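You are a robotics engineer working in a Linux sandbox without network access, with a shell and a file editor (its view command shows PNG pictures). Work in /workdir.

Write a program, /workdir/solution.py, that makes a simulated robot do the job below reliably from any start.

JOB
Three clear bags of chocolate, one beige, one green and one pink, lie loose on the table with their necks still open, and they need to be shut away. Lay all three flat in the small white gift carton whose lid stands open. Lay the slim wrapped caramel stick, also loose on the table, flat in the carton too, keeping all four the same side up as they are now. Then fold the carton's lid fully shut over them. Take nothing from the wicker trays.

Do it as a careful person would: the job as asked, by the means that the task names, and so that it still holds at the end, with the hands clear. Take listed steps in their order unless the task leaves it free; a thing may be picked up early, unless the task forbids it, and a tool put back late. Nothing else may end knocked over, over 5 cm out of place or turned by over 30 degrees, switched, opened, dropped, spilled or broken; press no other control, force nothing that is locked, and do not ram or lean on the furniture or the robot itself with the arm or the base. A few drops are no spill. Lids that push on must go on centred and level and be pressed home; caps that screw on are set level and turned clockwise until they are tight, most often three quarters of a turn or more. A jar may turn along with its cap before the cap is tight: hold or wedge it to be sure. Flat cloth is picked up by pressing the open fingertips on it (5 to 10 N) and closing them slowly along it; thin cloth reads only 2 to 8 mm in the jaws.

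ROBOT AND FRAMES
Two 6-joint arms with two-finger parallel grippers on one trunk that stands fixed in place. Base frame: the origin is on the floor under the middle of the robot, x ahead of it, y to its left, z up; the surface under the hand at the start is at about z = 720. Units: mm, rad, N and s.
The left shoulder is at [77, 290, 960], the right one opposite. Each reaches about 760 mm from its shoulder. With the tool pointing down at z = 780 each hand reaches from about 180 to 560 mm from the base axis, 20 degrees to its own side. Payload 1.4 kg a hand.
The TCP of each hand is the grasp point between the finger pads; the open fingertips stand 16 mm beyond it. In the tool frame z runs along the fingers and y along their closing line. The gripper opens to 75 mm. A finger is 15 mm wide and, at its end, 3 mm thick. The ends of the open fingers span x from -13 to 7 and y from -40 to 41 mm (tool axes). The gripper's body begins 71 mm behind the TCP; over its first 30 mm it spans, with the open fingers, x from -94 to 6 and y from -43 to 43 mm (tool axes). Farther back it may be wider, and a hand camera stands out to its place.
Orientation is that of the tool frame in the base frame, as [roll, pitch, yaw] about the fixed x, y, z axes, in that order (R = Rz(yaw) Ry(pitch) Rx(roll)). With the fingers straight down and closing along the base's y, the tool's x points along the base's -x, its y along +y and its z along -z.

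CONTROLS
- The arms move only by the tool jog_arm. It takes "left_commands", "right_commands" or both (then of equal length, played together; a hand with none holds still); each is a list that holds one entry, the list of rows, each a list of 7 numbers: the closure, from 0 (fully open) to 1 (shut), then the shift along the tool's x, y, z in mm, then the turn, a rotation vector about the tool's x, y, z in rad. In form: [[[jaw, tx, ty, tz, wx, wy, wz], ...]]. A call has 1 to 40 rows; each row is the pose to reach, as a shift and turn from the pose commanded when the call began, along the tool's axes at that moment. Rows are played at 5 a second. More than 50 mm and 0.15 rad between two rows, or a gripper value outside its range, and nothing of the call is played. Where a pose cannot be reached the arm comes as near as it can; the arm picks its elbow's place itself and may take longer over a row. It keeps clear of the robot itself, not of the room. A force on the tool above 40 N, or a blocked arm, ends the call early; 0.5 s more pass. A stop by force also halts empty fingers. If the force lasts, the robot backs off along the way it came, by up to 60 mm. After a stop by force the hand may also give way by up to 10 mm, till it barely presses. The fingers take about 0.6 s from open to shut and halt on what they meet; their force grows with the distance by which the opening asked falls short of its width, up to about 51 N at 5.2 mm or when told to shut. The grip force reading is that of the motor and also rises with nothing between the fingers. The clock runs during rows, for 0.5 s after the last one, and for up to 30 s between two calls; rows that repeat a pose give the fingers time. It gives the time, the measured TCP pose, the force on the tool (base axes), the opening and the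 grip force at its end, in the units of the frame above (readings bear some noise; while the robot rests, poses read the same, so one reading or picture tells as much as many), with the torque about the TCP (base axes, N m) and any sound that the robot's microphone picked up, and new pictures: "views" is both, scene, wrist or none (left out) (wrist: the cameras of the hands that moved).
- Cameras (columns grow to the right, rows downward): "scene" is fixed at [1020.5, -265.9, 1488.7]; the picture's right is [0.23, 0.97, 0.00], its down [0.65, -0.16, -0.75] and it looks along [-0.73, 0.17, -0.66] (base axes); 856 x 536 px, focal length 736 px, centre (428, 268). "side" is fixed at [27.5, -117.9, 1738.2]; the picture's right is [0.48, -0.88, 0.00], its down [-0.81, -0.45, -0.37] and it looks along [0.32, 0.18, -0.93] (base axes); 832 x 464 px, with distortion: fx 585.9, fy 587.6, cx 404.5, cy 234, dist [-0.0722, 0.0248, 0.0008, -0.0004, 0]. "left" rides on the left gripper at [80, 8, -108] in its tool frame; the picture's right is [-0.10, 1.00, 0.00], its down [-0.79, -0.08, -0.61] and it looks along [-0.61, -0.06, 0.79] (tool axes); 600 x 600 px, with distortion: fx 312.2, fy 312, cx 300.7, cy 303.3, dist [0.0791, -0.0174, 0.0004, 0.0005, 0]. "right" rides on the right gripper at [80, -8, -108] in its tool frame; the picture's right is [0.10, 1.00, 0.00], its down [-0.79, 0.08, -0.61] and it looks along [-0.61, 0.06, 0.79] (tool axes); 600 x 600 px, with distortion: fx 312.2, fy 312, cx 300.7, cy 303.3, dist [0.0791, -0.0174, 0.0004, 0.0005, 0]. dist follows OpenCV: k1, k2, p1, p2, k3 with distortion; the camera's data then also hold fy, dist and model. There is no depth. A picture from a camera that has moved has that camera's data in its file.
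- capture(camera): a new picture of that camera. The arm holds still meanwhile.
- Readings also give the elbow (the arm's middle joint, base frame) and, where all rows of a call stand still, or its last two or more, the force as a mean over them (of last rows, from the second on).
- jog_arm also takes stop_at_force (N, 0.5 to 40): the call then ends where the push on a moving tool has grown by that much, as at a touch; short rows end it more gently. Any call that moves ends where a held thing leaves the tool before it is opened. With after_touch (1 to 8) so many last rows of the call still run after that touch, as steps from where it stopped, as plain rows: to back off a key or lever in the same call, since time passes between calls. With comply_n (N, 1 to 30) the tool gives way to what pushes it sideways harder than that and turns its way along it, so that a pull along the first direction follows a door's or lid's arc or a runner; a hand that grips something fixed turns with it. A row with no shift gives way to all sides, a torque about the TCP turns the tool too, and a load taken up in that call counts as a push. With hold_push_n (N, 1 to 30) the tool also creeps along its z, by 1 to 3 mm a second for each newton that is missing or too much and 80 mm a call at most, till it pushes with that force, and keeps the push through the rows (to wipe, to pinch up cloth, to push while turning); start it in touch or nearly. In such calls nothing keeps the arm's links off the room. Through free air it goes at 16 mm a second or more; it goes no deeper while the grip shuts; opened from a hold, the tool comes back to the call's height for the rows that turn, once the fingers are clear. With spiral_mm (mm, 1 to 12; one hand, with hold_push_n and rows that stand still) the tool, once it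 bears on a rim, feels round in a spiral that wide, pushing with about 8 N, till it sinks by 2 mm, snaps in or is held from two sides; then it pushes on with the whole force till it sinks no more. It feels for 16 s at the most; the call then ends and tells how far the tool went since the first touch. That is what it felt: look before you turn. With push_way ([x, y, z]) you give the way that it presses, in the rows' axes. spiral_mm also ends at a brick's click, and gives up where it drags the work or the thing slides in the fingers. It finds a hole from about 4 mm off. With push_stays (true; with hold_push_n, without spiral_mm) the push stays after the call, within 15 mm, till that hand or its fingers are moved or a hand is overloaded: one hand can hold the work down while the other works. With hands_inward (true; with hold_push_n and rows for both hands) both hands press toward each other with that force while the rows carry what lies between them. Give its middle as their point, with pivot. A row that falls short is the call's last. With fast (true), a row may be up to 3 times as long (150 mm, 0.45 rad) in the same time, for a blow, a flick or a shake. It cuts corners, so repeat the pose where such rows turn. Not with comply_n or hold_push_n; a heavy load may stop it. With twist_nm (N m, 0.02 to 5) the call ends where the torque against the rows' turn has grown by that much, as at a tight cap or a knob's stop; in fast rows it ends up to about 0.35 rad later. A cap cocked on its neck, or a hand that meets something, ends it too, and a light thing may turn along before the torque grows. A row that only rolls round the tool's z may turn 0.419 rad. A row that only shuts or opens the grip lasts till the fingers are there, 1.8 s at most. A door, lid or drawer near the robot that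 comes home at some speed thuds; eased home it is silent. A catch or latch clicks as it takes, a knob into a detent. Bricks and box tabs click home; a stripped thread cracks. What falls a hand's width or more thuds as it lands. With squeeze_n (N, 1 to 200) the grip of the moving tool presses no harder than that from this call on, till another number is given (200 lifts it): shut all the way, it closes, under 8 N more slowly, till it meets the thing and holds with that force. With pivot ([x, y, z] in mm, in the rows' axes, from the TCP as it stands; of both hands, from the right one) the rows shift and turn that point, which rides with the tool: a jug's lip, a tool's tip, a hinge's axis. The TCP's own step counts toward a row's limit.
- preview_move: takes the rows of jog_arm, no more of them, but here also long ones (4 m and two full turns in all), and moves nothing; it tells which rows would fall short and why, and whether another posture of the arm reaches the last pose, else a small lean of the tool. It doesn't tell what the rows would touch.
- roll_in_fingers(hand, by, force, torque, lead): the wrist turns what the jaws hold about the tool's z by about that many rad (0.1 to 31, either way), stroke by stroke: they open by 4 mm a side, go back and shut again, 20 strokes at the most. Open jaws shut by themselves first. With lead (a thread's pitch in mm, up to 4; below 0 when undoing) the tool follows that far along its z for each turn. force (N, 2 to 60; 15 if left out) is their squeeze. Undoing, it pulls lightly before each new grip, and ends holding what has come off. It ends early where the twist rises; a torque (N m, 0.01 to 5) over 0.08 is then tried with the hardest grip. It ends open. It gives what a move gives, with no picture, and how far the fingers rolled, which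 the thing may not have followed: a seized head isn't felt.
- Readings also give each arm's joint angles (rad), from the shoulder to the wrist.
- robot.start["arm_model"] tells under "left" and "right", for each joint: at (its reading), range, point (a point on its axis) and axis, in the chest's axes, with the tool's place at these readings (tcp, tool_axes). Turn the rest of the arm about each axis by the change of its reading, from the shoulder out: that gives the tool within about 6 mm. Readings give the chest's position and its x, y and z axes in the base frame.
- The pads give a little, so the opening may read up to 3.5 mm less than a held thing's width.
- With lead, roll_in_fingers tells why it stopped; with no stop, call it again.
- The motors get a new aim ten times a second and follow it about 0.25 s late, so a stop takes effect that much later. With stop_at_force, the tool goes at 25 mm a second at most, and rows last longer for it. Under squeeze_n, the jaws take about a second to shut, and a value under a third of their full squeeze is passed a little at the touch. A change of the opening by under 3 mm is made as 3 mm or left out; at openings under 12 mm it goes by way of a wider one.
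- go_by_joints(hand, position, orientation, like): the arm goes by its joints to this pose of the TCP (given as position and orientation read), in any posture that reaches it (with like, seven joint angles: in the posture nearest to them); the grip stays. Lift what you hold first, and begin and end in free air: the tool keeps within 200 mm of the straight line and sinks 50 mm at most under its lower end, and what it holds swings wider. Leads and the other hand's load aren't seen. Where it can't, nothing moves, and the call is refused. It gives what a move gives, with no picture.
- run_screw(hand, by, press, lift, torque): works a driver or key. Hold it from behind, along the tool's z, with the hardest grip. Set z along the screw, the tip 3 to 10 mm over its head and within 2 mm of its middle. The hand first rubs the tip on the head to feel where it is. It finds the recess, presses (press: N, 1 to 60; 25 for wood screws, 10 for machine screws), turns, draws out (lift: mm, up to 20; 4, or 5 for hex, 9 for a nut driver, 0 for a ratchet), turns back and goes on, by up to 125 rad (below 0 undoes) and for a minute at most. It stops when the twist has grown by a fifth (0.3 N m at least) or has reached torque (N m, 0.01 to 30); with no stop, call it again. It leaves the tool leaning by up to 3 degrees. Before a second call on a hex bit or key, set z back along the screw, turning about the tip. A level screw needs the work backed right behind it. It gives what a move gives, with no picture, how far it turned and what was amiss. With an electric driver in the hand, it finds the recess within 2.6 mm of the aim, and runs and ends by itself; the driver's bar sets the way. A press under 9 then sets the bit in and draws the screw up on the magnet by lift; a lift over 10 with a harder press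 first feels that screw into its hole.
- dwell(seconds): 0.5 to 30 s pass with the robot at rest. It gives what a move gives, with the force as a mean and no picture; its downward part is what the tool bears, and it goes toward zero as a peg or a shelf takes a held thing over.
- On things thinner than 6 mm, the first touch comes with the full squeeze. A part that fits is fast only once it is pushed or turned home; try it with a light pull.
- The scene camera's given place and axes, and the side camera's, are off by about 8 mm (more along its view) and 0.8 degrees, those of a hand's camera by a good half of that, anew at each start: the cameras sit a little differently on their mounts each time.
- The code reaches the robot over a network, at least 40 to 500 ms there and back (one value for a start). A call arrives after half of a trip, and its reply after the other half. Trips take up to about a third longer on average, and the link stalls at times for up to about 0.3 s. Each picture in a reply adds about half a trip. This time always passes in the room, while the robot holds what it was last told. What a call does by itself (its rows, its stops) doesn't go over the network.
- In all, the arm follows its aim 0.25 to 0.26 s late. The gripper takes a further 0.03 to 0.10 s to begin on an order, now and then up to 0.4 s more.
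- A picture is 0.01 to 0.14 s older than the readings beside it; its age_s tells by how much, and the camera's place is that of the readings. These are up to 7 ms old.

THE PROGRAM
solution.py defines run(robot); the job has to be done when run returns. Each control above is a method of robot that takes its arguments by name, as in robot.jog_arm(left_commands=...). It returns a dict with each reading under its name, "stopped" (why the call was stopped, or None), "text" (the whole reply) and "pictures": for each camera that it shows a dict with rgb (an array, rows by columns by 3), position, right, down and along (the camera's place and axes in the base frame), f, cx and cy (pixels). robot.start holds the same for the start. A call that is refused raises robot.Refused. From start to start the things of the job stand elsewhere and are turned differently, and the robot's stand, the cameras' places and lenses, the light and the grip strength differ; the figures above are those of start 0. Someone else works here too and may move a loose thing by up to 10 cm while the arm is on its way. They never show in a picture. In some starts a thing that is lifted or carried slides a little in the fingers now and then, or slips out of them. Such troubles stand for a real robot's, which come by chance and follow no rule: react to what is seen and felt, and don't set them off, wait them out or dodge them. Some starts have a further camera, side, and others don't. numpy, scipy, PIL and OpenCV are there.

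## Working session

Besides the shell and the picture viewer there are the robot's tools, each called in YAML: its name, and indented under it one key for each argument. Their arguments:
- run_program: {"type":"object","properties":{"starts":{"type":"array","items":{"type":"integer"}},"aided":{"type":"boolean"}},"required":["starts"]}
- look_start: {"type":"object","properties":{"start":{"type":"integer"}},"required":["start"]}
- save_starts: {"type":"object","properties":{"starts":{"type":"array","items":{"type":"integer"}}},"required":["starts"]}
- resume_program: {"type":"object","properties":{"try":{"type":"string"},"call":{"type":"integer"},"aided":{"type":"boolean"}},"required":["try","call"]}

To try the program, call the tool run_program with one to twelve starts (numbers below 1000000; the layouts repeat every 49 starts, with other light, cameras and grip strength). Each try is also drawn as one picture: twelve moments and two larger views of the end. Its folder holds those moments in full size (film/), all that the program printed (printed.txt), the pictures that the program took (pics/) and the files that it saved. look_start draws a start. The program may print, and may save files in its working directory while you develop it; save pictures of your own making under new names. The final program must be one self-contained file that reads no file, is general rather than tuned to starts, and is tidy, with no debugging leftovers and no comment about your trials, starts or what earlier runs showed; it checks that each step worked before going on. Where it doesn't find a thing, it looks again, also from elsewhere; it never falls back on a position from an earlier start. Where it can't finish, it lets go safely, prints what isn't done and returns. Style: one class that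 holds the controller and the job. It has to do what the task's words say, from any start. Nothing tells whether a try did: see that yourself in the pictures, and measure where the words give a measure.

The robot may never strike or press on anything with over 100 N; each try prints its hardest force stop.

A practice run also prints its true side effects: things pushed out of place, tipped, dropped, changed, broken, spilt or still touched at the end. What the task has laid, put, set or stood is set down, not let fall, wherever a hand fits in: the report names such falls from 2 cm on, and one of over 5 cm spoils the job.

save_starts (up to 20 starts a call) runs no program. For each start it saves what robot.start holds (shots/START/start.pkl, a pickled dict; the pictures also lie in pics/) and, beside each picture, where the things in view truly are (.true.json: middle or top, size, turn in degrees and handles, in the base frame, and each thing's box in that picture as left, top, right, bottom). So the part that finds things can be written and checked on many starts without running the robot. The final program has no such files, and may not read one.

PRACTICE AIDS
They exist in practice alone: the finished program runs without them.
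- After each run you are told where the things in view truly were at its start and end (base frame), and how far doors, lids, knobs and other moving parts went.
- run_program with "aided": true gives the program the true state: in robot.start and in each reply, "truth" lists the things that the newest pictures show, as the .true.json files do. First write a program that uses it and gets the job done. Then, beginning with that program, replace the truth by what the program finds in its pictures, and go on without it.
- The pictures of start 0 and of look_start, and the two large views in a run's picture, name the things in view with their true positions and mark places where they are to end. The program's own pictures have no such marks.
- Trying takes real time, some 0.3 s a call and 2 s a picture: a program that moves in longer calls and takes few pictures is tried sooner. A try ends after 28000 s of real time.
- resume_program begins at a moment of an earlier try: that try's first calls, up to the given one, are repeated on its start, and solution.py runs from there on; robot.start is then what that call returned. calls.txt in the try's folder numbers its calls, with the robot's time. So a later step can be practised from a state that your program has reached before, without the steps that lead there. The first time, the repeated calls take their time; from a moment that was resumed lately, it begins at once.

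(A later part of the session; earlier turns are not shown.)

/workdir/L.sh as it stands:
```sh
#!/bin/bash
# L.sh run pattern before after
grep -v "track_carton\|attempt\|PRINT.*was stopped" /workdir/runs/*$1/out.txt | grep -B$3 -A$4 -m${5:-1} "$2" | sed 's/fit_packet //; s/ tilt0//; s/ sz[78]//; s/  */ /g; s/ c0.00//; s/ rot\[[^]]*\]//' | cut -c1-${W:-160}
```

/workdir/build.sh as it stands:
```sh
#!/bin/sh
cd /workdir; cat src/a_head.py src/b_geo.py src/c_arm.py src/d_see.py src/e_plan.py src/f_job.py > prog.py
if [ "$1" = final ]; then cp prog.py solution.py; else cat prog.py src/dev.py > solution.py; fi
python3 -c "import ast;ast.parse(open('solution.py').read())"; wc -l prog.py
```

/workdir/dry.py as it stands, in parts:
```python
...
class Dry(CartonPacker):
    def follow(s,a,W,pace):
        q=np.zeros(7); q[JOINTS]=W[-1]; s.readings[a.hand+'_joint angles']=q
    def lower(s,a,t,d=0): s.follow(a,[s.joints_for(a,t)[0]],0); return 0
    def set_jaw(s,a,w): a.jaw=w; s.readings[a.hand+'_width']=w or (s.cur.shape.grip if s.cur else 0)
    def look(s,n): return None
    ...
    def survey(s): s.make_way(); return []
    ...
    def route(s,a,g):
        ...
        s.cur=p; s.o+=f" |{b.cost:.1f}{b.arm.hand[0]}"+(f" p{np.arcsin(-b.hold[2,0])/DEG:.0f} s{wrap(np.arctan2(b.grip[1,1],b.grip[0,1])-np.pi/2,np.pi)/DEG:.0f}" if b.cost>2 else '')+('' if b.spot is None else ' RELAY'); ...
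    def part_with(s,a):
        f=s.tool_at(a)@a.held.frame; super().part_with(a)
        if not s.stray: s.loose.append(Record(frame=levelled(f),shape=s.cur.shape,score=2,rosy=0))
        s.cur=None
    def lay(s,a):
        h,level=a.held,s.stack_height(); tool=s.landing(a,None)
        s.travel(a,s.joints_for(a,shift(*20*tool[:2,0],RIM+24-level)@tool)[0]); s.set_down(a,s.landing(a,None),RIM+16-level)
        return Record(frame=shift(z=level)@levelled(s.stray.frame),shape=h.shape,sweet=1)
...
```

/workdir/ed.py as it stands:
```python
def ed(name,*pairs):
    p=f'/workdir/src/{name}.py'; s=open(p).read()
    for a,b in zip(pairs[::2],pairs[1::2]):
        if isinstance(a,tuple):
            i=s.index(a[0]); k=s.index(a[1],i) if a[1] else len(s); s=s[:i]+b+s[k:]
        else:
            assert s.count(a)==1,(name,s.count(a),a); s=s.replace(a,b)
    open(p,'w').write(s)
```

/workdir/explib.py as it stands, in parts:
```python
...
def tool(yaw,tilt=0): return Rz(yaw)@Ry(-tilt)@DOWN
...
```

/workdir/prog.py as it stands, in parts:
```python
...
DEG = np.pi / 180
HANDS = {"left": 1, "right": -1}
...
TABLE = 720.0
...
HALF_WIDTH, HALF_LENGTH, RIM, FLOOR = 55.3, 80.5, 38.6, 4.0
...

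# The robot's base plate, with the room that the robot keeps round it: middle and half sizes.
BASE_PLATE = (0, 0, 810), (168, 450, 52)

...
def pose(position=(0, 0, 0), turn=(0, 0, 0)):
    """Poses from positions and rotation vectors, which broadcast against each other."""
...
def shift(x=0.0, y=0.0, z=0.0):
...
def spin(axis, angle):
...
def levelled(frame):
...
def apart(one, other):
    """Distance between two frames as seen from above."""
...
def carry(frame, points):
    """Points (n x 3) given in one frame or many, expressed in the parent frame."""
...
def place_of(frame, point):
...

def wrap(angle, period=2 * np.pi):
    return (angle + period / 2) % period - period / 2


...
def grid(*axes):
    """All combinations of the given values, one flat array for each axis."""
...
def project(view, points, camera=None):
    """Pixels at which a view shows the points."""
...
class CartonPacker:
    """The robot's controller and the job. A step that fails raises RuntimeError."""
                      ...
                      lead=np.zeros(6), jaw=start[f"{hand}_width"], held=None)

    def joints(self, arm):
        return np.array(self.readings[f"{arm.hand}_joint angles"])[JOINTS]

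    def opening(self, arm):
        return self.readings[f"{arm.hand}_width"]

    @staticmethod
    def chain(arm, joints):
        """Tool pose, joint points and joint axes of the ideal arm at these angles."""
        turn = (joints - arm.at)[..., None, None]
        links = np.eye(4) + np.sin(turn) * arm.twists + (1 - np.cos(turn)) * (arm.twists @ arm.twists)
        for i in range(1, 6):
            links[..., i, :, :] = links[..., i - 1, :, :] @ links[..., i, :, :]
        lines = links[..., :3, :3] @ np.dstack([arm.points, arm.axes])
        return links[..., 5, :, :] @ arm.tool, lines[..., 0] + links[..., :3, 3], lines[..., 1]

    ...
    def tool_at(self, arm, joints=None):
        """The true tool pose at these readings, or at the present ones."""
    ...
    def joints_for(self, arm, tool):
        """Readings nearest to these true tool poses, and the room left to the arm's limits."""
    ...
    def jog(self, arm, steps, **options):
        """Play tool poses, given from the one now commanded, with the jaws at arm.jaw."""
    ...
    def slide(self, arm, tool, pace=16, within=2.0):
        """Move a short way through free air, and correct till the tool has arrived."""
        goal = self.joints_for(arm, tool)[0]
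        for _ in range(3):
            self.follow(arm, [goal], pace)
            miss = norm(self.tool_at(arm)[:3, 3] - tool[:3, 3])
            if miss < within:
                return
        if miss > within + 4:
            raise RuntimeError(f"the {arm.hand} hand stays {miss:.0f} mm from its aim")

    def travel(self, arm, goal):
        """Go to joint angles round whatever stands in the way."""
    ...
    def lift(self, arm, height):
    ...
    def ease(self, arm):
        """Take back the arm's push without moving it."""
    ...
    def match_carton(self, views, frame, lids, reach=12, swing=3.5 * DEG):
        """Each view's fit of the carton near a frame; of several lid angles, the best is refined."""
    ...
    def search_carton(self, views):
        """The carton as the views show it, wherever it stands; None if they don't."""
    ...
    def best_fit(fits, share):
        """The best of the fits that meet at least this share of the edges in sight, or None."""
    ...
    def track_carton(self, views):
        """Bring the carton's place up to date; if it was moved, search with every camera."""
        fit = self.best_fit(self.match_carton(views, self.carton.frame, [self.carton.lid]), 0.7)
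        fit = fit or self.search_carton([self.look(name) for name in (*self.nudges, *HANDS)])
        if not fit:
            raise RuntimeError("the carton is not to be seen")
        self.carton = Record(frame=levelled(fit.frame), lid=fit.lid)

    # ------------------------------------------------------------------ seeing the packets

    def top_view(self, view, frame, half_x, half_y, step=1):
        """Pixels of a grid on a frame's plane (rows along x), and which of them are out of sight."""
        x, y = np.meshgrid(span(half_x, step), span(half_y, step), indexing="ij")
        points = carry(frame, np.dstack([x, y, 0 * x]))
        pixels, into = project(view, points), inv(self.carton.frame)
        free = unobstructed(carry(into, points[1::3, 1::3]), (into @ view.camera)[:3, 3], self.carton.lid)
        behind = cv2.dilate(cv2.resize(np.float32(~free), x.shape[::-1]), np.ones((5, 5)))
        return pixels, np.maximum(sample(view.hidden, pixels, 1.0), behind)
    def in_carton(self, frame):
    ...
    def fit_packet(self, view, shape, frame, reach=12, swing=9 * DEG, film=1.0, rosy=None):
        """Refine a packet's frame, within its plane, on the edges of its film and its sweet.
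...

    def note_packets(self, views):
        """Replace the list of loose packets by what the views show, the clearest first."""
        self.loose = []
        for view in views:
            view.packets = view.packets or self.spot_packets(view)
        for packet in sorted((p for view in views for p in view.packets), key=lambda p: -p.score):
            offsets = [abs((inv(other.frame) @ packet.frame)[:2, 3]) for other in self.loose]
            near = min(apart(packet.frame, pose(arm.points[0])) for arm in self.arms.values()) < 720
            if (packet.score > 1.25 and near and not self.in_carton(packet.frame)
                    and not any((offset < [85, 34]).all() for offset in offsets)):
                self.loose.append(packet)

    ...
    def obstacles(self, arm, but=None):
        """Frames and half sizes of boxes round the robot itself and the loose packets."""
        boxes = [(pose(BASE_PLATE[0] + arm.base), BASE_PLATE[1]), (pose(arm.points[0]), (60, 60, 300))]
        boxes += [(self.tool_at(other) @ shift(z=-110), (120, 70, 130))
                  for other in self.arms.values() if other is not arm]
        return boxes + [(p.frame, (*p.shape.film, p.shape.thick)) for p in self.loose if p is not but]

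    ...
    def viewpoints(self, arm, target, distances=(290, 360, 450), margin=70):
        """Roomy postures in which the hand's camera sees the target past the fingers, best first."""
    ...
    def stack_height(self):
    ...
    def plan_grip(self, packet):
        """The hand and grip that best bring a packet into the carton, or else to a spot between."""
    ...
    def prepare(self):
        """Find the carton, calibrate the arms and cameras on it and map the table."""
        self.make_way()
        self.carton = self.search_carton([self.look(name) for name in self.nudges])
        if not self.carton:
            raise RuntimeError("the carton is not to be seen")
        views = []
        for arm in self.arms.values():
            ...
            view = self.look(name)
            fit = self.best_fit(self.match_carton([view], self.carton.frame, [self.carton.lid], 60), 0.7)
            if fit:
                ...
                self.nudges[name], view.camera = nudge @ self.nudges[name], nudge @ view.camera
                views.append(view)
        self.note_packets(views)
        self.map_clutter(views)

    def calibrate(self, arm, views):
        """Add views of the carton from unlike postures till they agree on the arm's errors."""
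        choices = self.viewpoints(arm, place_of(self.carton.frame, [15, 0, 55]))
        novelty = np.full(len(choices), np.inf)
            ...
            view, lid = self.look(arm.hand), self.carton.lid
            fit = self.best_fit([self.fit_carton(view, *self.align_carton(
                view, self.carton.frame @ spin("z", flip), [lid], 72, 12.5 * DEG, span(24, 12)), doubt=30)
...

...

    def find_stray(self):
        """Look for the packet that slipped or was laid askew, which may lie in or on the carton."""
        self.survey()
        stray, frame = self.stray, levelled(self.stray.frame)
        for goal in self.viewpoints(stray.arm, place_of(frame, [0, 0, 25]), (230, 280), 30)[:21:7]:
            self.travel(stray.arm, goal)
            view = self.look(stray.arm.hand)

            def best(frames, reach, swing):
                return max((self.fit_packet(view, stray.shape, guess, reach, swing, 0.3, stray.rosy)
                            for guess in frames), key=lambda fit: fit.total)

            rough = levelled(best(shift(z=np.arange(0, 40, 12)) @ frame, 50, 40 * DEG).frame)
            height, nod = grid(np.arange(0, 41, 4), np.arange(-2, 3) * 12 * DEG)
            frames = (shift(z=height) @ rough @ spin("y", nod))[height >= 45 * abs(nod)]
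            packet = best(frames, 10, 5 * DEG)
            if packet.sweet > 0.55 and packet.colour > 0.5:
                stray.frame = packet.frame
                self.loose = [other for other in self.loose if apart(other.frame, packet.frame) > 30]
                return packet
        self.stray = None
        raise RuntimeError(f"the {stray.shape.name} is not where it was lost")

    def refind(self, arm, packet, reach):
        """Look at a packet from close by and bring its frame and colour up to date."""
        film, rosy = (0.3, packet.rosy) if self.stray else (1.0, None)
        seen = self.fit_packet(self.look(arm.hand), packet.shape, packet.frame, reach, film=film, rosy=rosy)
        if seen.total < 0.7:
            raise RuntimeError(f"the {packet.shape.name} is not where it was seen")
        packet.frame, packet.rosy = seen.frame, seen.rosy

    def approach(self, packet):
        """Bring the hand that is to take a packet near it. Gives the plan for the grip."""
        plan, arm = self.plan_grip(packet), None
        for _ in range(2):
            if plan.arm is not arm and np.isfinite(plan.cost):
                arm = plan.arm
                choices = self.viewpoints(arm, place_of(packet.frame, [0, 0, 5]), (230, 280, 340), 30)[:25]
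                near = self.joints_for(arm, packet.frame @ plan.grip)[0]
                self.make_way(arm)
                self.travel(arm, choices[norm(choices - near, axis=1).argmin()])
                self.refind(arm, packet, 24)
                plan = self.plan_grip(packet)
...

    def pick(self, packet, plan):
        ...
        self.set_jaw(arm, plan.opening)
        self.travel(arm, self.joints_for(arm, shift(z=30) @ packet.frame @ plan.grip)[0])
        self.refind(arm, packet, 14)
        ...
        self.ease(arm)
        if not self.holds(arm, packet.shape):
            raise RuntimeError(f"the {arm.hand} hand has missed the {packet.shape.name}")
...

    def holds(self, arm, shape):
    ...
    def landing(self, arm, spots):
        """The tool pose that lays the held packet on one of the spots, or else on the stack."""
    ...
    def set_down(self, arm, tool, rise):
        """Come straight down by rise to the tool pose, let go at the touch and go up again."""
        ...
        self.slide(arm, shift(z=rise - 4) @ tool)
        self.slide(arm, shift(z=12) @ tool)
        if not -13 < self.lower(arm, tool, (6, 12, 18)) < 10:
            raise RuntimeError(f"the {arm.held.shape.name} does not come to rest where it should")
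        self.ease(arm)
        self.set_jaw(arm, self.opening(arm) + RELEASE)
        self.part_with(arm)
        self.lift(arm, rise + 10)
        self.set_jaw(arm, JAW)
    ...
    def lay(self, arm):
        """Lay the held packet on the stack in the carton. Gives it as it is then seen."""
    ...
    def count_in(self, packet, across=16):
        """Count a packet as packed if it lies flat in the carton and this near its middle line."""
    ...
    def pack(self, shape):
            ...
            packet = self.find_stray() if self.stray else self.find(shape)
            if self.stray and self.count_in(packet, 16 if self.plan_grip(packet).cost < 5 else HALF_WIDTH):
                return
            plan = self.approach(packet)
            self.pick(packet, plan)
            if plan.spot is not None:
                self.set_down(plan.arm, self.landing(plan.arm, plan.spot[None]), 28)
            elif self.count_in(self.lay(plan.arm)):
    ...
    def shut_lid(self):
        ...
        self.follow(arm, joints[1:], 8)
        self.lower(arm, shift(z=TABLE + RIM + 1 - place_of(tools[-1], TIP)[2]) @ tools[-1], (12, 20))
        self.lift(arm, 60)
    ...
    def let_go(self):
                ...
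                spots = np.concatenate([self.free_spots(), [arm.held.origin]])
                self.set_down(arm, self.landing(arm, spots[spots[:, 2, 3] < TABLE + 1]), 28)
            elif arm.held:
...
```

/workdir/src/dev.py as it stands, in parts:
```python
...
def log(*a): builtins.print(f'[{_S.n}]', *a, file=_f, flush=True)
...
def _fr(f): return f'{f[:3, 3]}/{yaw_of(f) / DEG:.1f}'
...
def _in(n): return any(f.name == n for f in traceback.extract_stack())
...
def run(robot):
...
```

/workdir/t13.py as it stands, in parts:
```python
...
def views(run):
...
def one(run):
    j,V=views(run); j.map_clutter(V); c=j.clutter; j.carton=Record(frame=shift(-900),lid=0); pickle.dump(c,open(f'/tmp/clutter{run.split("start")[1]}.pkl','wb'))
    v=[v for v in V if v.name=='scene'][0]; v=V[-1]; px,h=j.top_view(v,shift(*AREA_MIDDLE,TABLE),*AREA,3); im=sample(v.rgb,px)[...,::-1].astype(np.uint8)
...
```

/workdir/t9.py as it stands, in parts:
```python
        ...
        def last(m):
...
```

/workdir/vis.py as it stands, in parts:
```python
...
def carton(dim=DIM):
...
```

View /workdir/v/a.png

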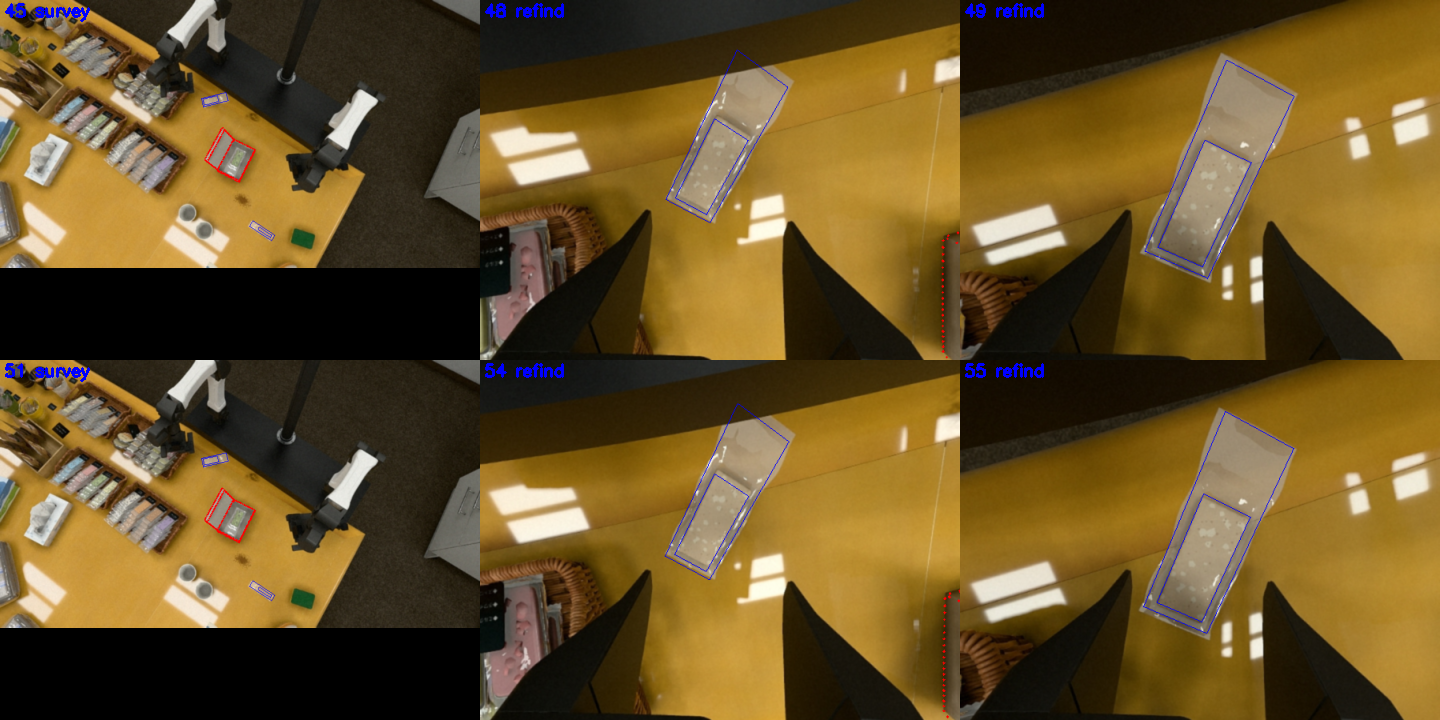

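```bash
cd /workdir && grep -h " refind " runs/010_*/out.txt | grep "c0.00" | sed 's/.* t\([0-9.]*\) moved.*/\1/' | sort -n | tr '\n' ' '; echo; grep -h " pick o" runs/010_*/out.txt | sed 's/.* s\([0-9.]*\) r.* c\([0-9.]*\) t.*/\1:\2/' | sort -n | tr '\n' ' '; echo;  grep -h " lay o" runs/010_*/out.txt | sed 's/.* s\([0-9.]*\) r.* c\([0-9.]*\) t.*/\1:\2/' | sort -n | tr '\n' ' '; echo; grep -h "count_in" runs/010_*/out.txt | sed 's/.*count_in//; s/  */ /g; s/carton ERR//' | tr '\n' ';'; sed -n 100,112p runs/010_start18/out.txt | cut -c1-170
```

```text
0.30 0.35 0.68 0.76 0.78 0.79 0.80 0.84 0.86 0.88 0.92 0.93 0.94 0.95 0.96 1.00 1.00 1.01 1.01 1.02 1.02 1.03 1.04 1.04 1.05 1.05 1.05 1.05 1.07 1.07 1.07 1.09 1.09 1.09 1.11 1.12 1.13 1.14 1.15 1.15 1.16 1.16 1.16 1.17 1.17 1.17 1.18 1.18 1.18 1.18 1.18 1.19 1.20 1.21 1.21 1.22 1.24 1.24 1.26 1.26 1.26 1.27 1.27 1.28 1.29 1.30 1.30 1.30 1.32 1.32 1.32 1.33 1.33 1.34 1.34 1.35 1.36 1.36 1.40 1.41 1.41 
0.43:0.96 0.44:0.58 0.50:1.00 0.55:1.00 0.62:0.89 0.63:0.78 0.65:1.00 0.67:0.98 0.70:0.71 0.70:1.00 0.73:1.00 0.76:1.00 0.77:0.87 0.77:1.00 0.78:0.91 0.78:0.98 0.79:1.00 0.84:0.83 0.84:0.95 0.84:0.98 0.85:0.80 0.85:0.88 0.86:0.93 0.87:0.81 0.89:0.80 0.89:1.00 0.91:0.85 
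0.62:1.00 0.63:0.74 0.63:0.87 0.63:0.98 0.73:0.84 0.74:1.00 0.76:1.00 0.77:1.00 0.79:0.99 0.79:1.00 0.80:0.94 0.80:1.00 0.80:1.00 0.81:1.00 0.81:1.00 0.82:0.89 0.83:1.00 0.84:1.00 0.85:0.82 0.85:0.90 0.86:0.75 0.86:0.87 0.86:0.98 0.86:1.00 0.87:0.87 0.88:0.85 0.88:0.99 0.89:0.95 0.89:0.95 0.90:0.90 0.91:0.92 0.91:0.95 0.92:0.97 0.92:0.99 0.93:0.98 0.93:0.99 0.95:0.88 0.95:0.97 0.95:0.98 0.95:0.98 0.96:0.86 0.96:0.89 0.96:1.00 0.97:0.77 
 True [ 2.6 -2.3 4. ]/89.5  [ 3.6 -0.9 0. ]/-0.2; True [ 1.2 9.8 12.5]/90.0  [ 2.5 -0.6 0. ]/-0.2; True [-1.2 -2. 21. ]/-90.4  [ 4. -2.9 0. ]/-0.0; True [0.4 4.3 4. ]/89.7  [-0.9 -2.8 0. ]/-1.4; True [ 0.2 4.4 12.5]/90.1  [ 0.1 -1.8 0. ]/-1.1; True [-1.3 3. 21. ]/91.3  [-1.7 -0.9 0. ]/-0.1; False [-100. 56.7 11.4]/131.5  [-1.1 -0.1 0. ]/0.1; False [-104.5 63.3 16. ]/130.8  [-0.4 0.7 0. ]/-0.7; False [-103.7 67.1 16.2]/129.2  [-2.5 -2.8 0. ]/-0.7; False [-104.7 71.7 16.4]/134.6  [-3. -4.1 0. ]/-0.6; True [-1.4 6.2 4. ]/88.4  [ 3.5 -3.7 0. ]/-0.5; True [-2.2 7.7 12.5]/90.3  [ 0.4 -2. 0. ]/-0.3; True [-2.5 5.6 21. ]/93.4  [ 1.7 -1.4 0. ]/-0.3; True [-1.8 5.2 29.5]/91.8  [ 0.1 -2.6 0. ]/-0.6; True [ 0.1 -1. 4. ]/-90.3  [-1.7 -1.8 0. ]/0.5; True [ 1.2 1.1 12.5]/-89.7  [-1.9 -3.3 0. ]/-0.0; True [ 2.3 5.6 21. ]/89.6  [-1.3 -3.6 0. ]/-0.0; True [ 0.8 1.9 29.5]/-90.2  [-0.8 -1.3 0. ]/0.2; True [1.1 4.7 4. ]/88.5  [-1.7 -0.5 0. ]/-0.8; True [ 2.6 -0.3 12.5]/90.1  [-3.1 -1.3 0. ]/0.1; True [ 3.1 -1.8 21. ]/-90.6  [-3.1 -1.6 0. ]/0.1; True [-0.2 5.2 29.5]/91.4  [-2.9 -0.5 0. ]/-0.6; True [ -4.1 -12.1 4. ]/89.6  [-4.2 19.8 0. ]/-0.0; True [ -4.2 -13.3 12.5]/90.1  [-3.9 0. 0. ]/-0.3; True [ -3. -15.8 21. ]/-90.1  [-2.3 -1.2 0. ]/-0.3; True [ 0.4 -6.2 29.5]/-84.9  [-3.1 -2.2 0. ]/-0.6;[196] note_packets p68 car 1.98 [420.  86.] | car 1.29 [769. 356.]
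[196] plan_grip 0.8 left p0 s15 l0 a5 w61 
[198] fit_packet p69 refind o0.80 s0.70 r0.12 c0.00 t1.41 moved[0. 0. 0.]/1.5 ERR caramel [-2.   1.2  1. ]/-0.0 sz7 tilt0
[198] plan_grip 0.8 left p0 s15 l0 a5 w61 
[201] fit_packet p70 refind o0.74 s0.82 r0.12 c0.00 t1.41 moved[-1.  1.  0.]/0.0 ERR caramel [-3.   2.2  1. ]/-0.0 sz7 tilt0
[203] lower h-0.2 d[-0.4 -0.6] rot[0.3 0.2 0.1] F[-3.7, 0.4, 5.8]
[204] set_jaw w28.6
[207] fit_packet p71 pick o0.35 s0.78 r0.12 c0.98 t1.64 moved[0. 0. 0.]/-1.5 ERR caramel [-1.4  1.2  1.3]/-1.9 sz7 tilt0
[208]   TEXT stopped in row 5 (left hand): the held thing left the tool; the commanded pose is now the measured one ['stopped in row 5 (left hand): the held thing left th
[208] PRINT Setback: the left arm was stopped: stopped in row 5 (left hand): the held thing left the tool; the commanded pose is now the measured one.
[214] track_carton [332.3  10.1 720. ]/-108.9 lid121.0 ERR [-1.1 -0.1  0. ]/0.1
[214] note_packets p75 car 1.83 [426.  91.] | car 1.27 [771. 356.]
[216] find_stray p76 s0.62 c0.99 [-100.    56.7   11.4]/131.5 nod-12 ERR caramel [-6.3 -0.2 12.4]/-1.5 sz7 tilt0
```

```bash
cd /workdir && grep " refind " runs/010_*/out.txt | grep "c0.00 t0.[78]" | sed 's/runs.//; s/.out.txt//; s/fit_packet//; s/  */ /g' | cut -c1-150; echo; W=170 ./L.sh 010_start7 "plan_grip" 0 36 | grep -v "plan_grip\|set_jaw\|note_p"
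```

```text
010_start1:[187] p72 refind o0.41 s0.44 r0.04 c0.00 t0.78 moved[3.9 5.1 0. ]/1.5 ERR caramel [ 2.2 11.2 1. ]/2.0 sz7 tilt0
010_start18:[170] p61 refind o0.43 s0.53 r0.07 c0.00 t0.84 moved[-3. -1.1 0. ]/1.5 ERR almond [-3.9 -0.1 0. ]/2.0 sz8 tilt0
010_start28:[68] p27 refind o0.36 s0.47 r0.07 c0.00 t0.76 moved[-4.8 -7.1 0. ]/1.5 ERR almond [0.4 1.2 0. ]/1.5 sz8 tilt0
010_start28:[70] p28 refind o0.42 s0.48 r0.08 c0.00 t0.86 moved[ 2.8 -2.2 0. ]/-4.5 ERR almond [ 3.3 -1. 0. ]/-3.0 sz8 tilt0
010_start7:[38] p19 refind o0.38 s0.54 r0.05 c0.00 t0.88 moved[-5. 0.7 0. ]/3.0 ERR almond [-6.9 1. 0. ]/3.0 sz8 tilt0
010_start7:[124] p48 refind o0.26 s0.60 r0.18 c0.00 t0.80 moved[ 5.9 -3.2 0. ]/-1.5 ERR strawberry [ 9.3 -4.2 0. ]/-4.0 sz8 tilt0
010_start7:[181] p64 refind o0.40 s0.42 r0.08 c0.00 t0.79 moved[ 0.8 -6. 0. ]/-1.5 ERR caramel [11.7 -7. 1. ]/-2.0 sz7 tilt0

[35] p18 refind o0.43 s0.87 r0.05 t1.21 moved[2. 3. 0.]/0.0 ERR almond [-1.8 0.3 0. ]/0.0
[38] p19 refind o0.38 s0.54 r0.05 t0.88 moved[-5. 0.7 0. ]/3.0 ERR almond [-6.9 1. 0. ]/3.0
[40] lower h3.1 d[-0.9 -0.6] F[-3.1, 0.9, 10.2]
[44] p20 pick o0.55 s0.55 r0.05 c1.00 t1.65 moved[13. 0. 0.]/0.0 ERR almond [1.5 1.6 4.9]/-0.2 tilt1
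[46] p21 lay o0.09 s0.62 r0.05 c1.00 t1.17 moved[2. 0. 0.]/-0.0 ERR almond [3.9 1. 3.6]/-0.1 tilt1
[46] fit_carton p21 right met38 share0.78 lid121.0 ERR [-1.9 17.6 0.6]/-0.0
[50] lower h3.4 d[4.7 1.6] F[-0.3, 0.2, 4.2]
[55] p22 lay o0.00 s0.77 r0.05 c1.00 t1.31 moved[-10. -1. 0.]/0.0 ERR almond [-4.7 3.9 0. ]/-0.4
[55] count_in True [ -4.1 -12.1 4. ]/89.6 carton ERR [-4.2 19.8 0. ]/-0.0
[62] p27 refind o0.41 s0.78 r-0.11 t1.14 moved[-5.9 -4.2 0. ]/1.5 ERR matcha [-6.2 0.7 0. ]/1.0
[65] p28 refind o0.41 s0.77 r-0.12 t1.13 moved[2. 1.1 0. ]/1.5 ERR matcha [-4.3 1.8 0. ]/2.5
[67] lower h1.3 d[ 3.2 -0.1] F[-8.1, -0.5, 5.4]
[71] p29 pick o0.44 s0.70 r-0.12 c0.71 t1.51 moved[16. 0. -0.]/-0.0 ERR matcha [6.2 3.1 3.8]/-0.4 tilt1
[73] p30 lay o0.05 s0.63 r-0.12 c0.74 t1.02 moved[ 2. -1. 0.]/0.0 ERR matcha [6.8 0.2 5.1]/-0.0 tilt1
[73] fit_carton p30 right met36 share0.57 lid121.0 ERR [ -2.3 -18.8 1.8]/-0.4
[77] search_carton [569.4 -41.8 719.1]/151.7 met132 share0.99 ERR [-3.9 0. -0.9]/-0.3
[83] lower h2.3 d[1.4 2.9] F[1.4, -1.7, 5.1]
[88] p35 lay o0.02 s0.86 r-0.12 c0.87 t1.33 moved[-12. 1. 0.]/-0.0 ERR matcha [-6.4 1.6 -0.5]/-0.2
[88] count_in True [ -4.2 -13.3 12.5]/90.1 carton ERR [-3.9 0. 0. ]/-0.3
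[95] p40 refind o0.62 s0.82 r0.19 t1.34 moved[5.1 4.9 0. ]/-1.5 ERR strawberry [0.9 1.8 0. ]/-2.0
[98] p41 refind o0.55 s0.77 r0.19 t1.26 moved[ 0.1 -2. 0. ]/1.5 ERR strawberry [ 0.9 -0.2 0. ]/-0.5
[101] lower h0.3 d[ 2.4 -0.7] F[-1.9, 0.7, 7.1]
[105] p42 pick o0.52 s0.85 r0.19 c0.88 t1.77 moved[ 3. -0. 0.]/0.0 ERR strawberry [-0.5 2.2 0.3]/-1.1
[110] lower h1.3 d[ 0.2 -0.3] F[-2.8, 3.6, 6.1]
```

```bash
cd /workdir && python3 rep.py 010_start7 19 20 21 22 30 35
```

```text
(no output)
```

View /workdir/v/a.png

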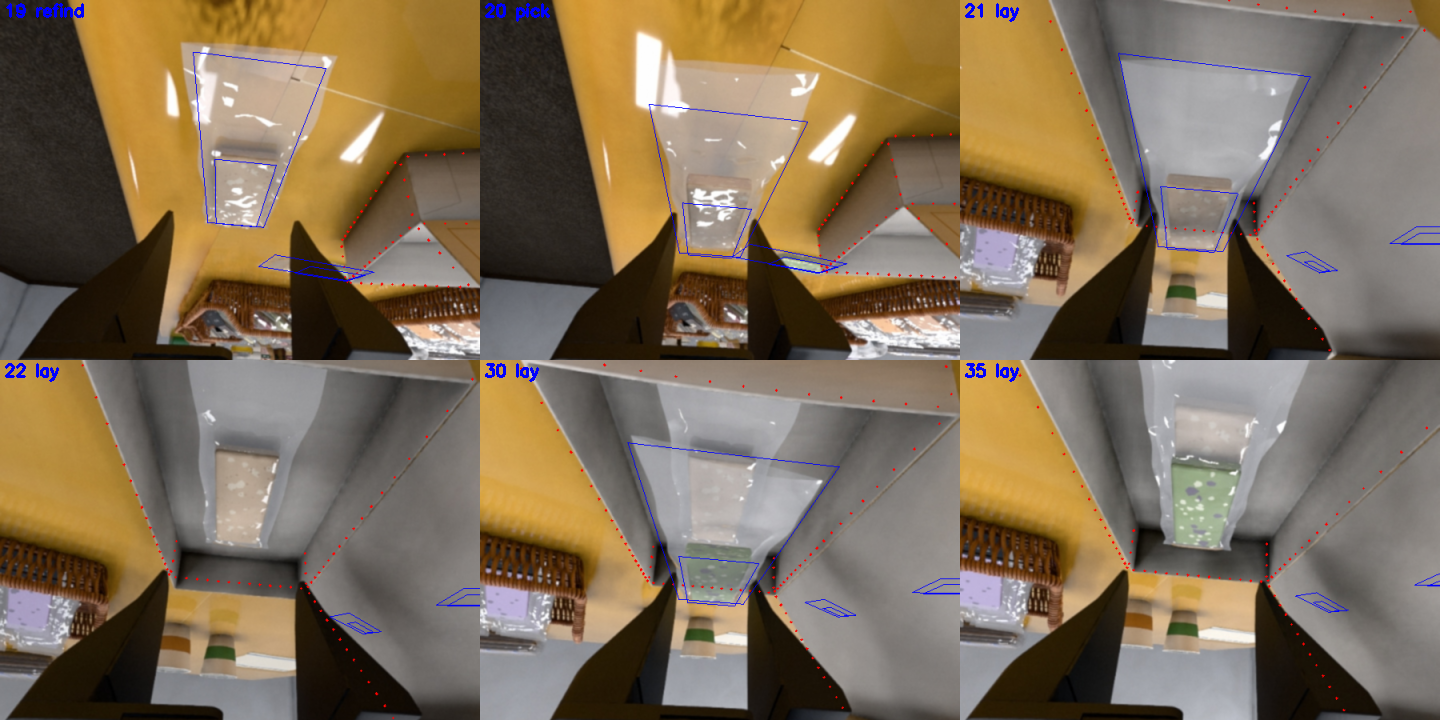

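```bash
cd /workdir && cp -r src src_v2 && python3 - <<'E'
from ed import ed
ed('a_head',
"""# The robot's base plate, with the room that the robot keeps round it: middle and half sizes.
BASE_PLATE = (0, 0, 810), (168, 450, 52)""",
"""# The robot's base plate and mast, with the room that it keeps round them: middles and half sizes.
TRUNK = [((0, 0, 810), (176, 450, 56)), ((-60, 0, 1000), (90, 200, 1000))]""")
ed('b_geo',
"""def wrap(""",
'''def crossing(eyes, guesses):
    """Where the rays from the eyes through guesses at one point meet."""
    rays = (guesses - eyes) / norm(guesses - eyes, axis=1, keepdims=True)
    weights = 1.003 * np.eye(3) - rays[:, :, None] * rays[:, None]
    return np.linalg.solve(weights.sum(0), np.einsum("nij,nj->i", weights, guesses))


def wrap(''')
ed('c_arm',
("    def lower(","    def set_jaw"),
'''    def lower(self, arm, tool, deepest, firm=1):
        """Sink in steps onto what lies at the tool pose and ease off. Gives the height above it.

        The joints are soft, so a touch shows as the tool staying short of its aim.
        """
        give = 2.5 + apart(tool, pose(arm.points[0])) / 200
        for aim in np.arange(-deepest, 13, 3.5)[::-1]:
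            goal = self.joints_for(arm, shift(z=aim) @ tool)[0]
            self.follow(arm, [goal], 6)
            arm.lead += goal - self.joints(arm)
            height = self.tool_at(arm)[2, 3] - tool[2, 3]
            if height - aim > firm * give:
                break
        pushing, resting = self.chain(arm, self.joints(arm) + np.outer([1, 0], arm.lead))[0]
        arm.lead = np.zeros(6)
        self.jog(arm, inv(pushing) @ resting[None])
        return height

''',
"if miss > within + 4:","if miss > within + 3:")
ed('d_see',
'''    @staticmethod
    def camera_pose(''',
'''    def tour(self, arm, postures, count):
        """Pictures from the first of the postures and then from others, as unlike as can be."""
        novelty = np.full(len(postures), np.inf)
        for _ in range(count):
            goal = postures[novelty.argmax()]
            novelty = np.minimum(novelty, norm(postures - goal, axis=1))
            self.travel(arm, goal)
            yield self.look(arm.hand)

    @staticmethod
    def camera_pose(''',
'''        fit = fit or self.search_carton([self.look(name) for name in (*self.nudges, *HANDS)])
''',
'''        if not fit or apart(fit.frame, self.carton.frame) > 8:
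            fit = self.search_carton([self.look(name) for name in (*self.nudges, *HANDS)])
''',
'''    # ------------------------------------------------------------------ seeing the packets
''',
'''    def register(self, view, reach):
        """Set a view's camera right by where it shows the carton. Gives the correction, or None."""
        fit = self.best_fit(self.match_carton([view], self.carton.frame, [self.carton.lid], reach), 0.7)
        if not fit:
            return None
        nudge = self.carton.frame @ inv(fit.frame)
        view.camera = nudge @ view.camera
        return nudge

    # ------------------------------------------------------------------ seeing the packets
''',
'''    def note_packets(''',
'''    def fit_stray(self, view):
        """The best match for the stray packet near where it was left, at any height and slope."""
        def best(frames, reach, swing):
            return max((self.fit_packet(view, self.stray.shape, frame, reach, swing, 0.3, self.stray.rosy)
                        for frame in frames), key=lambda fit: fit.total)

        rough = best(shift(z=np.arange(0, 40, 12)) @ levelled(self.stray.frame), 50, 40 * DEG).frame
        height, nod = grid(np.arange(0, 41, 4), np.arange(-2, 3) * 12 * DEG)
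        ray = (view.camera - rough)[:3, 3]
        frames = pose(np.outer(TABLE + height - rough[2, 3], ray / ray[2])) @ rough @ spin("y", nod)
        return best(frames[height >= 45 * abs(nod)], 10, 5 * DEG)

    def note_packets(''')
ed('e_plan',
"boxes = [(pose(BASE_PLATE[0] + arm.base), BASE_PLATE[1]), (pose(arm.points[0]), (60, 60, 300))]",
"boxes = [(pose(middle + arm.base), half) for middle, half in TRUNK]\n        boxes.append((pose(arm.points[0]), (60, 60, 300)))")
ed('f_job',
("            fit = self.best_fit(self.match_carton([view], self.carton.frame, [self.carton.lid], 60), 0.7)","                views.append(view)\n        self.note"),
'''            nudge = self.register(view, 60)
            if nudge is not None:
                self.nudges[name] = nudge @ self.nudges[name]
''',
("        choices = self.viewpoints(arm, place_of(self.carton.frame, [15, 0, 55]))","            fit = self.best_fit([self.fit_carton"),
'''        lid = self.carton.lid
        for view in self.tour(arm, self.viewpoints(arm, place_of(self.carton.frame, [15, 0, 55])), 10):
''',
("    def find_stray(","    def approach("),
'''    def find_stray(self):
        """Locate from two sides the packet that slipped or was laid askew; it may lie on something."""
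        self.survey()
        stray, sights = self.stray, []
        arm, shape = stray.arm, stray.shape
        ends = np.array([[shape.sweet_at + x * shape.sweet[0], 0, shape.thick - 1] for x in (-1, 1)])
        postures = self.viewpoints(arm, place_of(levelled(stray.frame), [0, 0, 15]), (230, 280), 30)
        for view in self.tour(arm, postures[:40], 5):
            self.register(view, 12)
            packet = self.fit_stray(view)
            if packet.sweet < 0.45 or packet.colour < 0.5:
                continue
            sights.append(np.vstack([view.camera[:3, 3], carry(packet.frame, ends)]))
            for earlier in sights[:-1]:
                eyes, feet, necks = np.stack([earlier, sights[-1]], 1)
                found = np.array([crossing(eyes, feet), crossing(eyes, necks)])
                way, miss = found[1] - found[0], project(view, found) - project(view, sights[-1][1:])
                if norm(eyes[1] - eyes[0]) > 70 and abs(miss).max() < 4 and abs(norm(way) - np.ptp(ends[:, 0])) < 6:
                    stray.frame = packet.frame = self.settle(
                        pose(found.mean(0)) @ spin("z", np.arctan2(way[1], way[0]))
                        @ spin("y", -np.arcsin(way[2] / norm(way))) @ pose(-ends.mean(0)))
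                    self.loose = [other for other in self.loose if apart(other.frame, packet.frame) > 30]
                    return packet
        self.stray = None
        raise RuntimeError(f"the {shape.name} is not where it was left")

    def settle(self, frame):
        """A measured frame, made level if it lies about flat on the table or on the stack."""
        level = self.stack_height() if self.in_carton(frame) else 0
        flat = abs(frame[2, 3] - TABLE - level) < 5 and abs(frame[2, 0]) < 0.12
        return shift(z=level) @ levelled(frame) if flat else frame

    def refind(self, arm, packet):
        """Look at a packet from close by and bring its frame and colour up to date."""
        film, rosy = (0.3, packet.rosy) if self.stray else (1.0, None)
        seen = self.fit_packet(self.look(arm.hand), packet.shape, packet.frame, 24, film=film, rosy=rosy)
        if seen.total < 0.7 or apart(seen.frame, packet.frame) > 22:
            raise RuntimeError(f"the {packet.shape.name} is not where it was seen")
        packet.frame, packet.rosy = seen.frame, seen.rosy

''',
"self.refind(arm, packet, 24)","self.refind(arm, packet)",
("        self.travel(arm, self.joints_for(arm, shift(z=30) @ packet.frame","        if not self.holds(arm, packet.shape)"),
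'''        self.travel(arm, self.joints_for(arm, shift(z=34) @ packet.frame @ plan.grip)[0])
        self.refind(arm, packet)
        self.slide(arm, shift(z=22) @ packet.frame @ plan.grip)
        self.lower(arm, packet.frame @ plan.grip, 20 if packet.frame[2, 3] < TABLE + 5 else 3)
        self.set_jaw(arm, 0)
''',
"if not -13 < self.lower(arm, tool, (6, 12, 18)) < 10:","if not -14 < self.lower(arm, tool, 20) < 12:",
'''should")
        self.ease(arm)
''','''should")
''',
"        self.part_with(arm)\n        self.lift(arm, rise + 10)","        self.part_with(arm, False)\n        self.lift(arm, rise + 10)",
("    def part_with(","    def lay("),
'''    def part_with(self, arm, fallen):
        """Note that a hand is empty; its packet is stray till it is known where that lies."""
        held, arm.held = arm.held, None
        self.stray = Record(arm=arm, shape=held.shape, rosy=held.rosy, fallen=fallen,
                            frame=self.tool_at(arm) @ held.frame)

    def set_aside(self, arm, spots):
        """Lay the held packet on one of these spots on the table."""
        self.set_down(arm, self.landing(arm, spots), 32)
        self.stray = None

''',
'''            if self.stray and self.count_in(packet, 16 if self.plan_grip(packet).cost < 5 else HALF_WIDTH):
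                return
''',
'''            if self.stray:
                # One that fell or lies off the stack is laid anew, if the fingers get round it.
                across = 0 if self.stray.fallen else 16
                if self.count_in(packet, across if self.plan_grip(packet).cost < 6 else HALF_WIDTH):
                    return
''',
"self.set_down(plan.arm, self.landing(plan.arm, plan.spot[None]), 28)","self.set_aside(plan.arm, plan.spot[None])",
"self.set_down(arm, self.landing(arm, spots[spots[:, 2, 3] < TABLE + 1]), 28)","self.set_aside(arm, spots[spots[:, 2, 3] < TABLE + 1])",
"                self.part_with(arm)\n","                self.part_with(arm, True)\n",
"@ tools[-1], (12, 20))","@ tools[-1], 22, firm=2)",
"self.slide(arm, shift(z=12) @ tool)","self.slide(arm, shift(z=17) @ tool)",
)
E
cat >> src/dev.py <<'E'

_DROP = []
if _DROP:
    _tr = CartonPacker.travel; _dropped = []
    def _travel(s, a, goal):
        k = len(s.packed)
        if a.held and _in('lay') and not _in('set_down') and k not in _dropped and _DROP[k] is not None:
            _dropped.append(k); W = np.vstack([s.joints(a), s.route(a, goal)])
            Q = np.concatenate([np.linspace(p, q, 20) for p, q in zip(W, W[1:])])
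            d = apart(s.tool_at(a, Q) @ a.held.frame, s.carton.frame); i = np.argmax(d <= max(_DROP[k], d[-1]))
            s.follow(a, list(W[1:i // 20 + 1]) + [Q[i]], 28); log('FORCED DROP', _fr(inv(s.carton.frame) @ s.tool_at(a) @ a.held.frame))
            s.set_jaw(a, s.opening(a) + 14); s.set_jaw(a, 0); raise RuntimeError('forced drop')
        return _tr(s, a, goal)
    CartonPacker.travel = _travel
E
./build.sh; export OMP_NUM_THREADS=1 OPENBLAS_NUM_THREADS=1
python3 - <<'E'
s=open('t13.py').read()
s=s.replace("pickle.dump(c,open(f'/tmp/clutter{run.split(\"start\")[1]}.pkl','wb'))","pickle.dump(c,open(f'clut/{run.split(\"start\")[1]}.pkl','wb')); c=np.where(c[0]<0,1+20*(c[1:]<0).sum(0),0)")
open('t13.py','w').write(s)
E
python3 t13.py 010_start1 010_start4 010_start7 010_start18 010_start20 010_start28
```

```text
1324 prog.py
```

View /workdir/v/a.png

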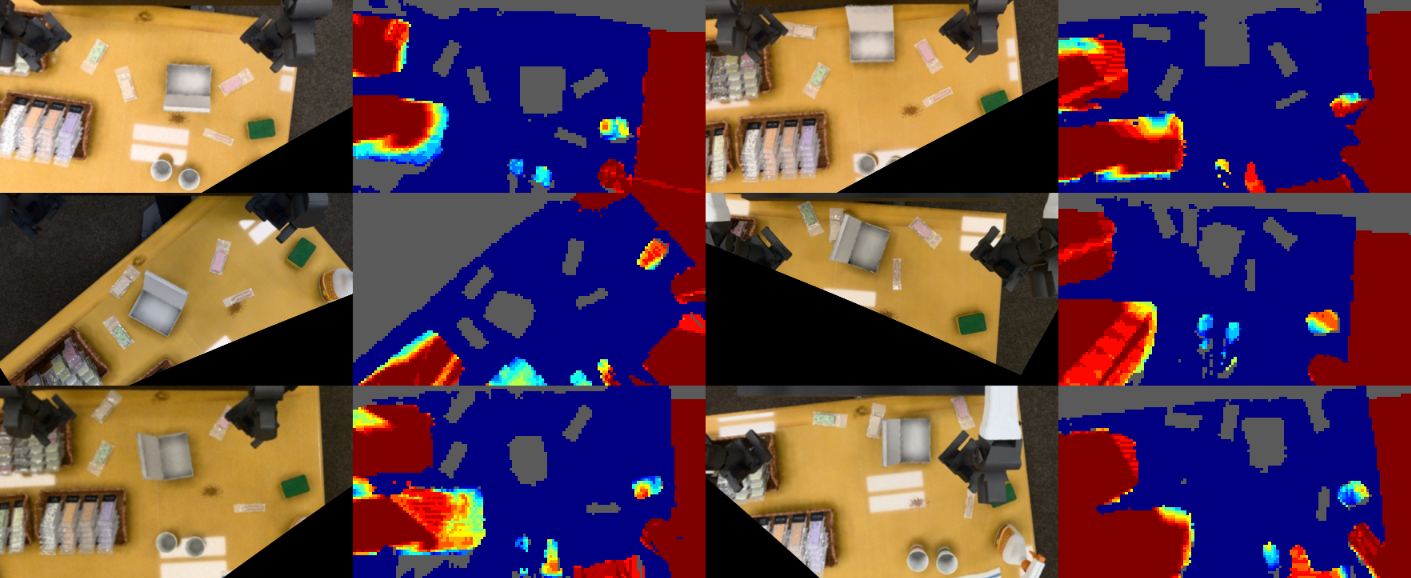

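```bash
cd /workdir && export OMP_NUM_THREADS=1 OPENBLAS_NUM_THREADS=1 && python3 - <<'E'
s=open('dry.py').read()
s=s.replace("def lower(s,a,t,d=0)","def lower(s,a,t,d=0,firm=1)")
i=s.index("    def part_with"); k=s.index("    def lay(")
s=s[:i]+'''    def part_with(s,a,f): super().part_with(a,f); s.last=s.stray; s.cur=None
    def set_aside(s,a,sp): super().set_aside(a,sp); s.loose.append(Record(frame=levelled(s.last.frame),shape=s.last.shape,score=2,rosy=0))
'''+s[k:]
open('dry.py','w').write(s)
E
timeout 570 python3 dry.py
```

```text
 0 |0.0r ^193 |0.0r ^113 |0.0l |0.2l F0.0 ok 31s
 1* |0.0l |0.0r |0.2r |3.1l p45 s-15 [4:3] ^234 F0.5 ok 24s
 2 |0.0l |0.0r ^192 |1.8r ^185 |2.3l p45 s-30 F0.1 ok 17s
 3 |0.0l |0.0r |0.1l |0.0l F0.9 ok 29s
 4* |0.0r |0.0l |0.6r |0.0l Finf SHOVE0.7 F0.8 ok 24s
 5 |0.0l |0.1r [4:5] ^235 |1.8r ^290 [4:3] |0.0l F0.0 ok 29s
 6 |0.0l |0.2r |0.4r |0.0l F0.0 ok 25s
 7* |0.4r |0.7r |3.2r p45 s30 [4:2] ^208 |3.4l p7 s0 RELAY |0.4r F0.1 ok 14s
 8 |0.0l |0.6r ^186 |0.7r ^186 |1.5l F0.1 ok 16s
 9 |0.0l |0.0r |2.6r p7 s30 |0.4l F0.0 ok 23s
10 |0.1r |0.5l |2.4l p-15 s10 |0.0l F0.0 ok 26s
11 |0.0l |0.0l |0.7l |0.4l F0.0 ok 25s
12 |0.0r |0.0l |0.3r |0.1l F0.0 ok 31s
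13 |0.0l |0.0r |0.4r |0.0l F0.0 ok 33s
14 |0.0l |0.1r |0.4r |0.0l Finf SHOVE0.7 F0.0 ok 26s
15 |0.0l |0.2r |0.9l |0.0l F0.8 ok 23s
16 |0.0l |0.4l |5.6r p15 s-20 ^171 |0.3l F0.0 ok 25s
17 |0.0r |0.0l |0.5r |0.7l F0.0 ok 29s
18* |0.2l |5.4r p-30 s-20 RELAY |0.0r |13.5r p-38 s-30 RELAY |0.0r |0.0l F0.0 ok 51s
19 |0.0l |0.9r |0.0r |1.8l F0.0 ok 28s
20* |0.0r ^186 |0.4l |6.7r p-30 s30 RELAY Setback: the right arm has no clear way. |0.7r [4:3] ^189 |0.3l F0.0 ok 31s
21 |0.1l |0.3l |0.4r |0.2l F0.0 ok 28s
22 |0.0r |0.1l |2.3l p45 s0 [4:4] |1.9l F0.0 ok 24s
23 |0.4l [4:2] ^176 |1.7r |3.9r p-15 s0 [6:1] ^233 |0.0l F0.1 ok 19s
24 |0.0l |0.0r ^193 |1.7l |0.0l F0.0 ok 29s
25 |0.2l |1.2l [6:3] ^184 |2.7r p-15 s0 ^196 |0.2l F0.2 ok 14s
26 |0.0l |0.2l |0.7r ^165 |3.4l p45 s45 F0.3 ok 14s
27 |0.0l |0.6r |2.9r p45 s-20 |0.0l F0.0 ok 25s
28* |0.8l [4:1] ^176 |3.8l p-15 s-30 ^184 |3.2l p-30 s0 |0.0l F0.0 ok 25s
29 |0.2l |0.5l ^116 |3.0r p7 s0 RELAY |0.0l |0.4l ^115 F0.0 ok 22s
```

```bash
cd /workdir && rm -rf runs/003* runs/005* runs/006* runs/009* && ./build.sh && df -h . | tail -1
```

```text
1324 prog.py
/dev/vda        252G  2.0G   80G   3% /
```

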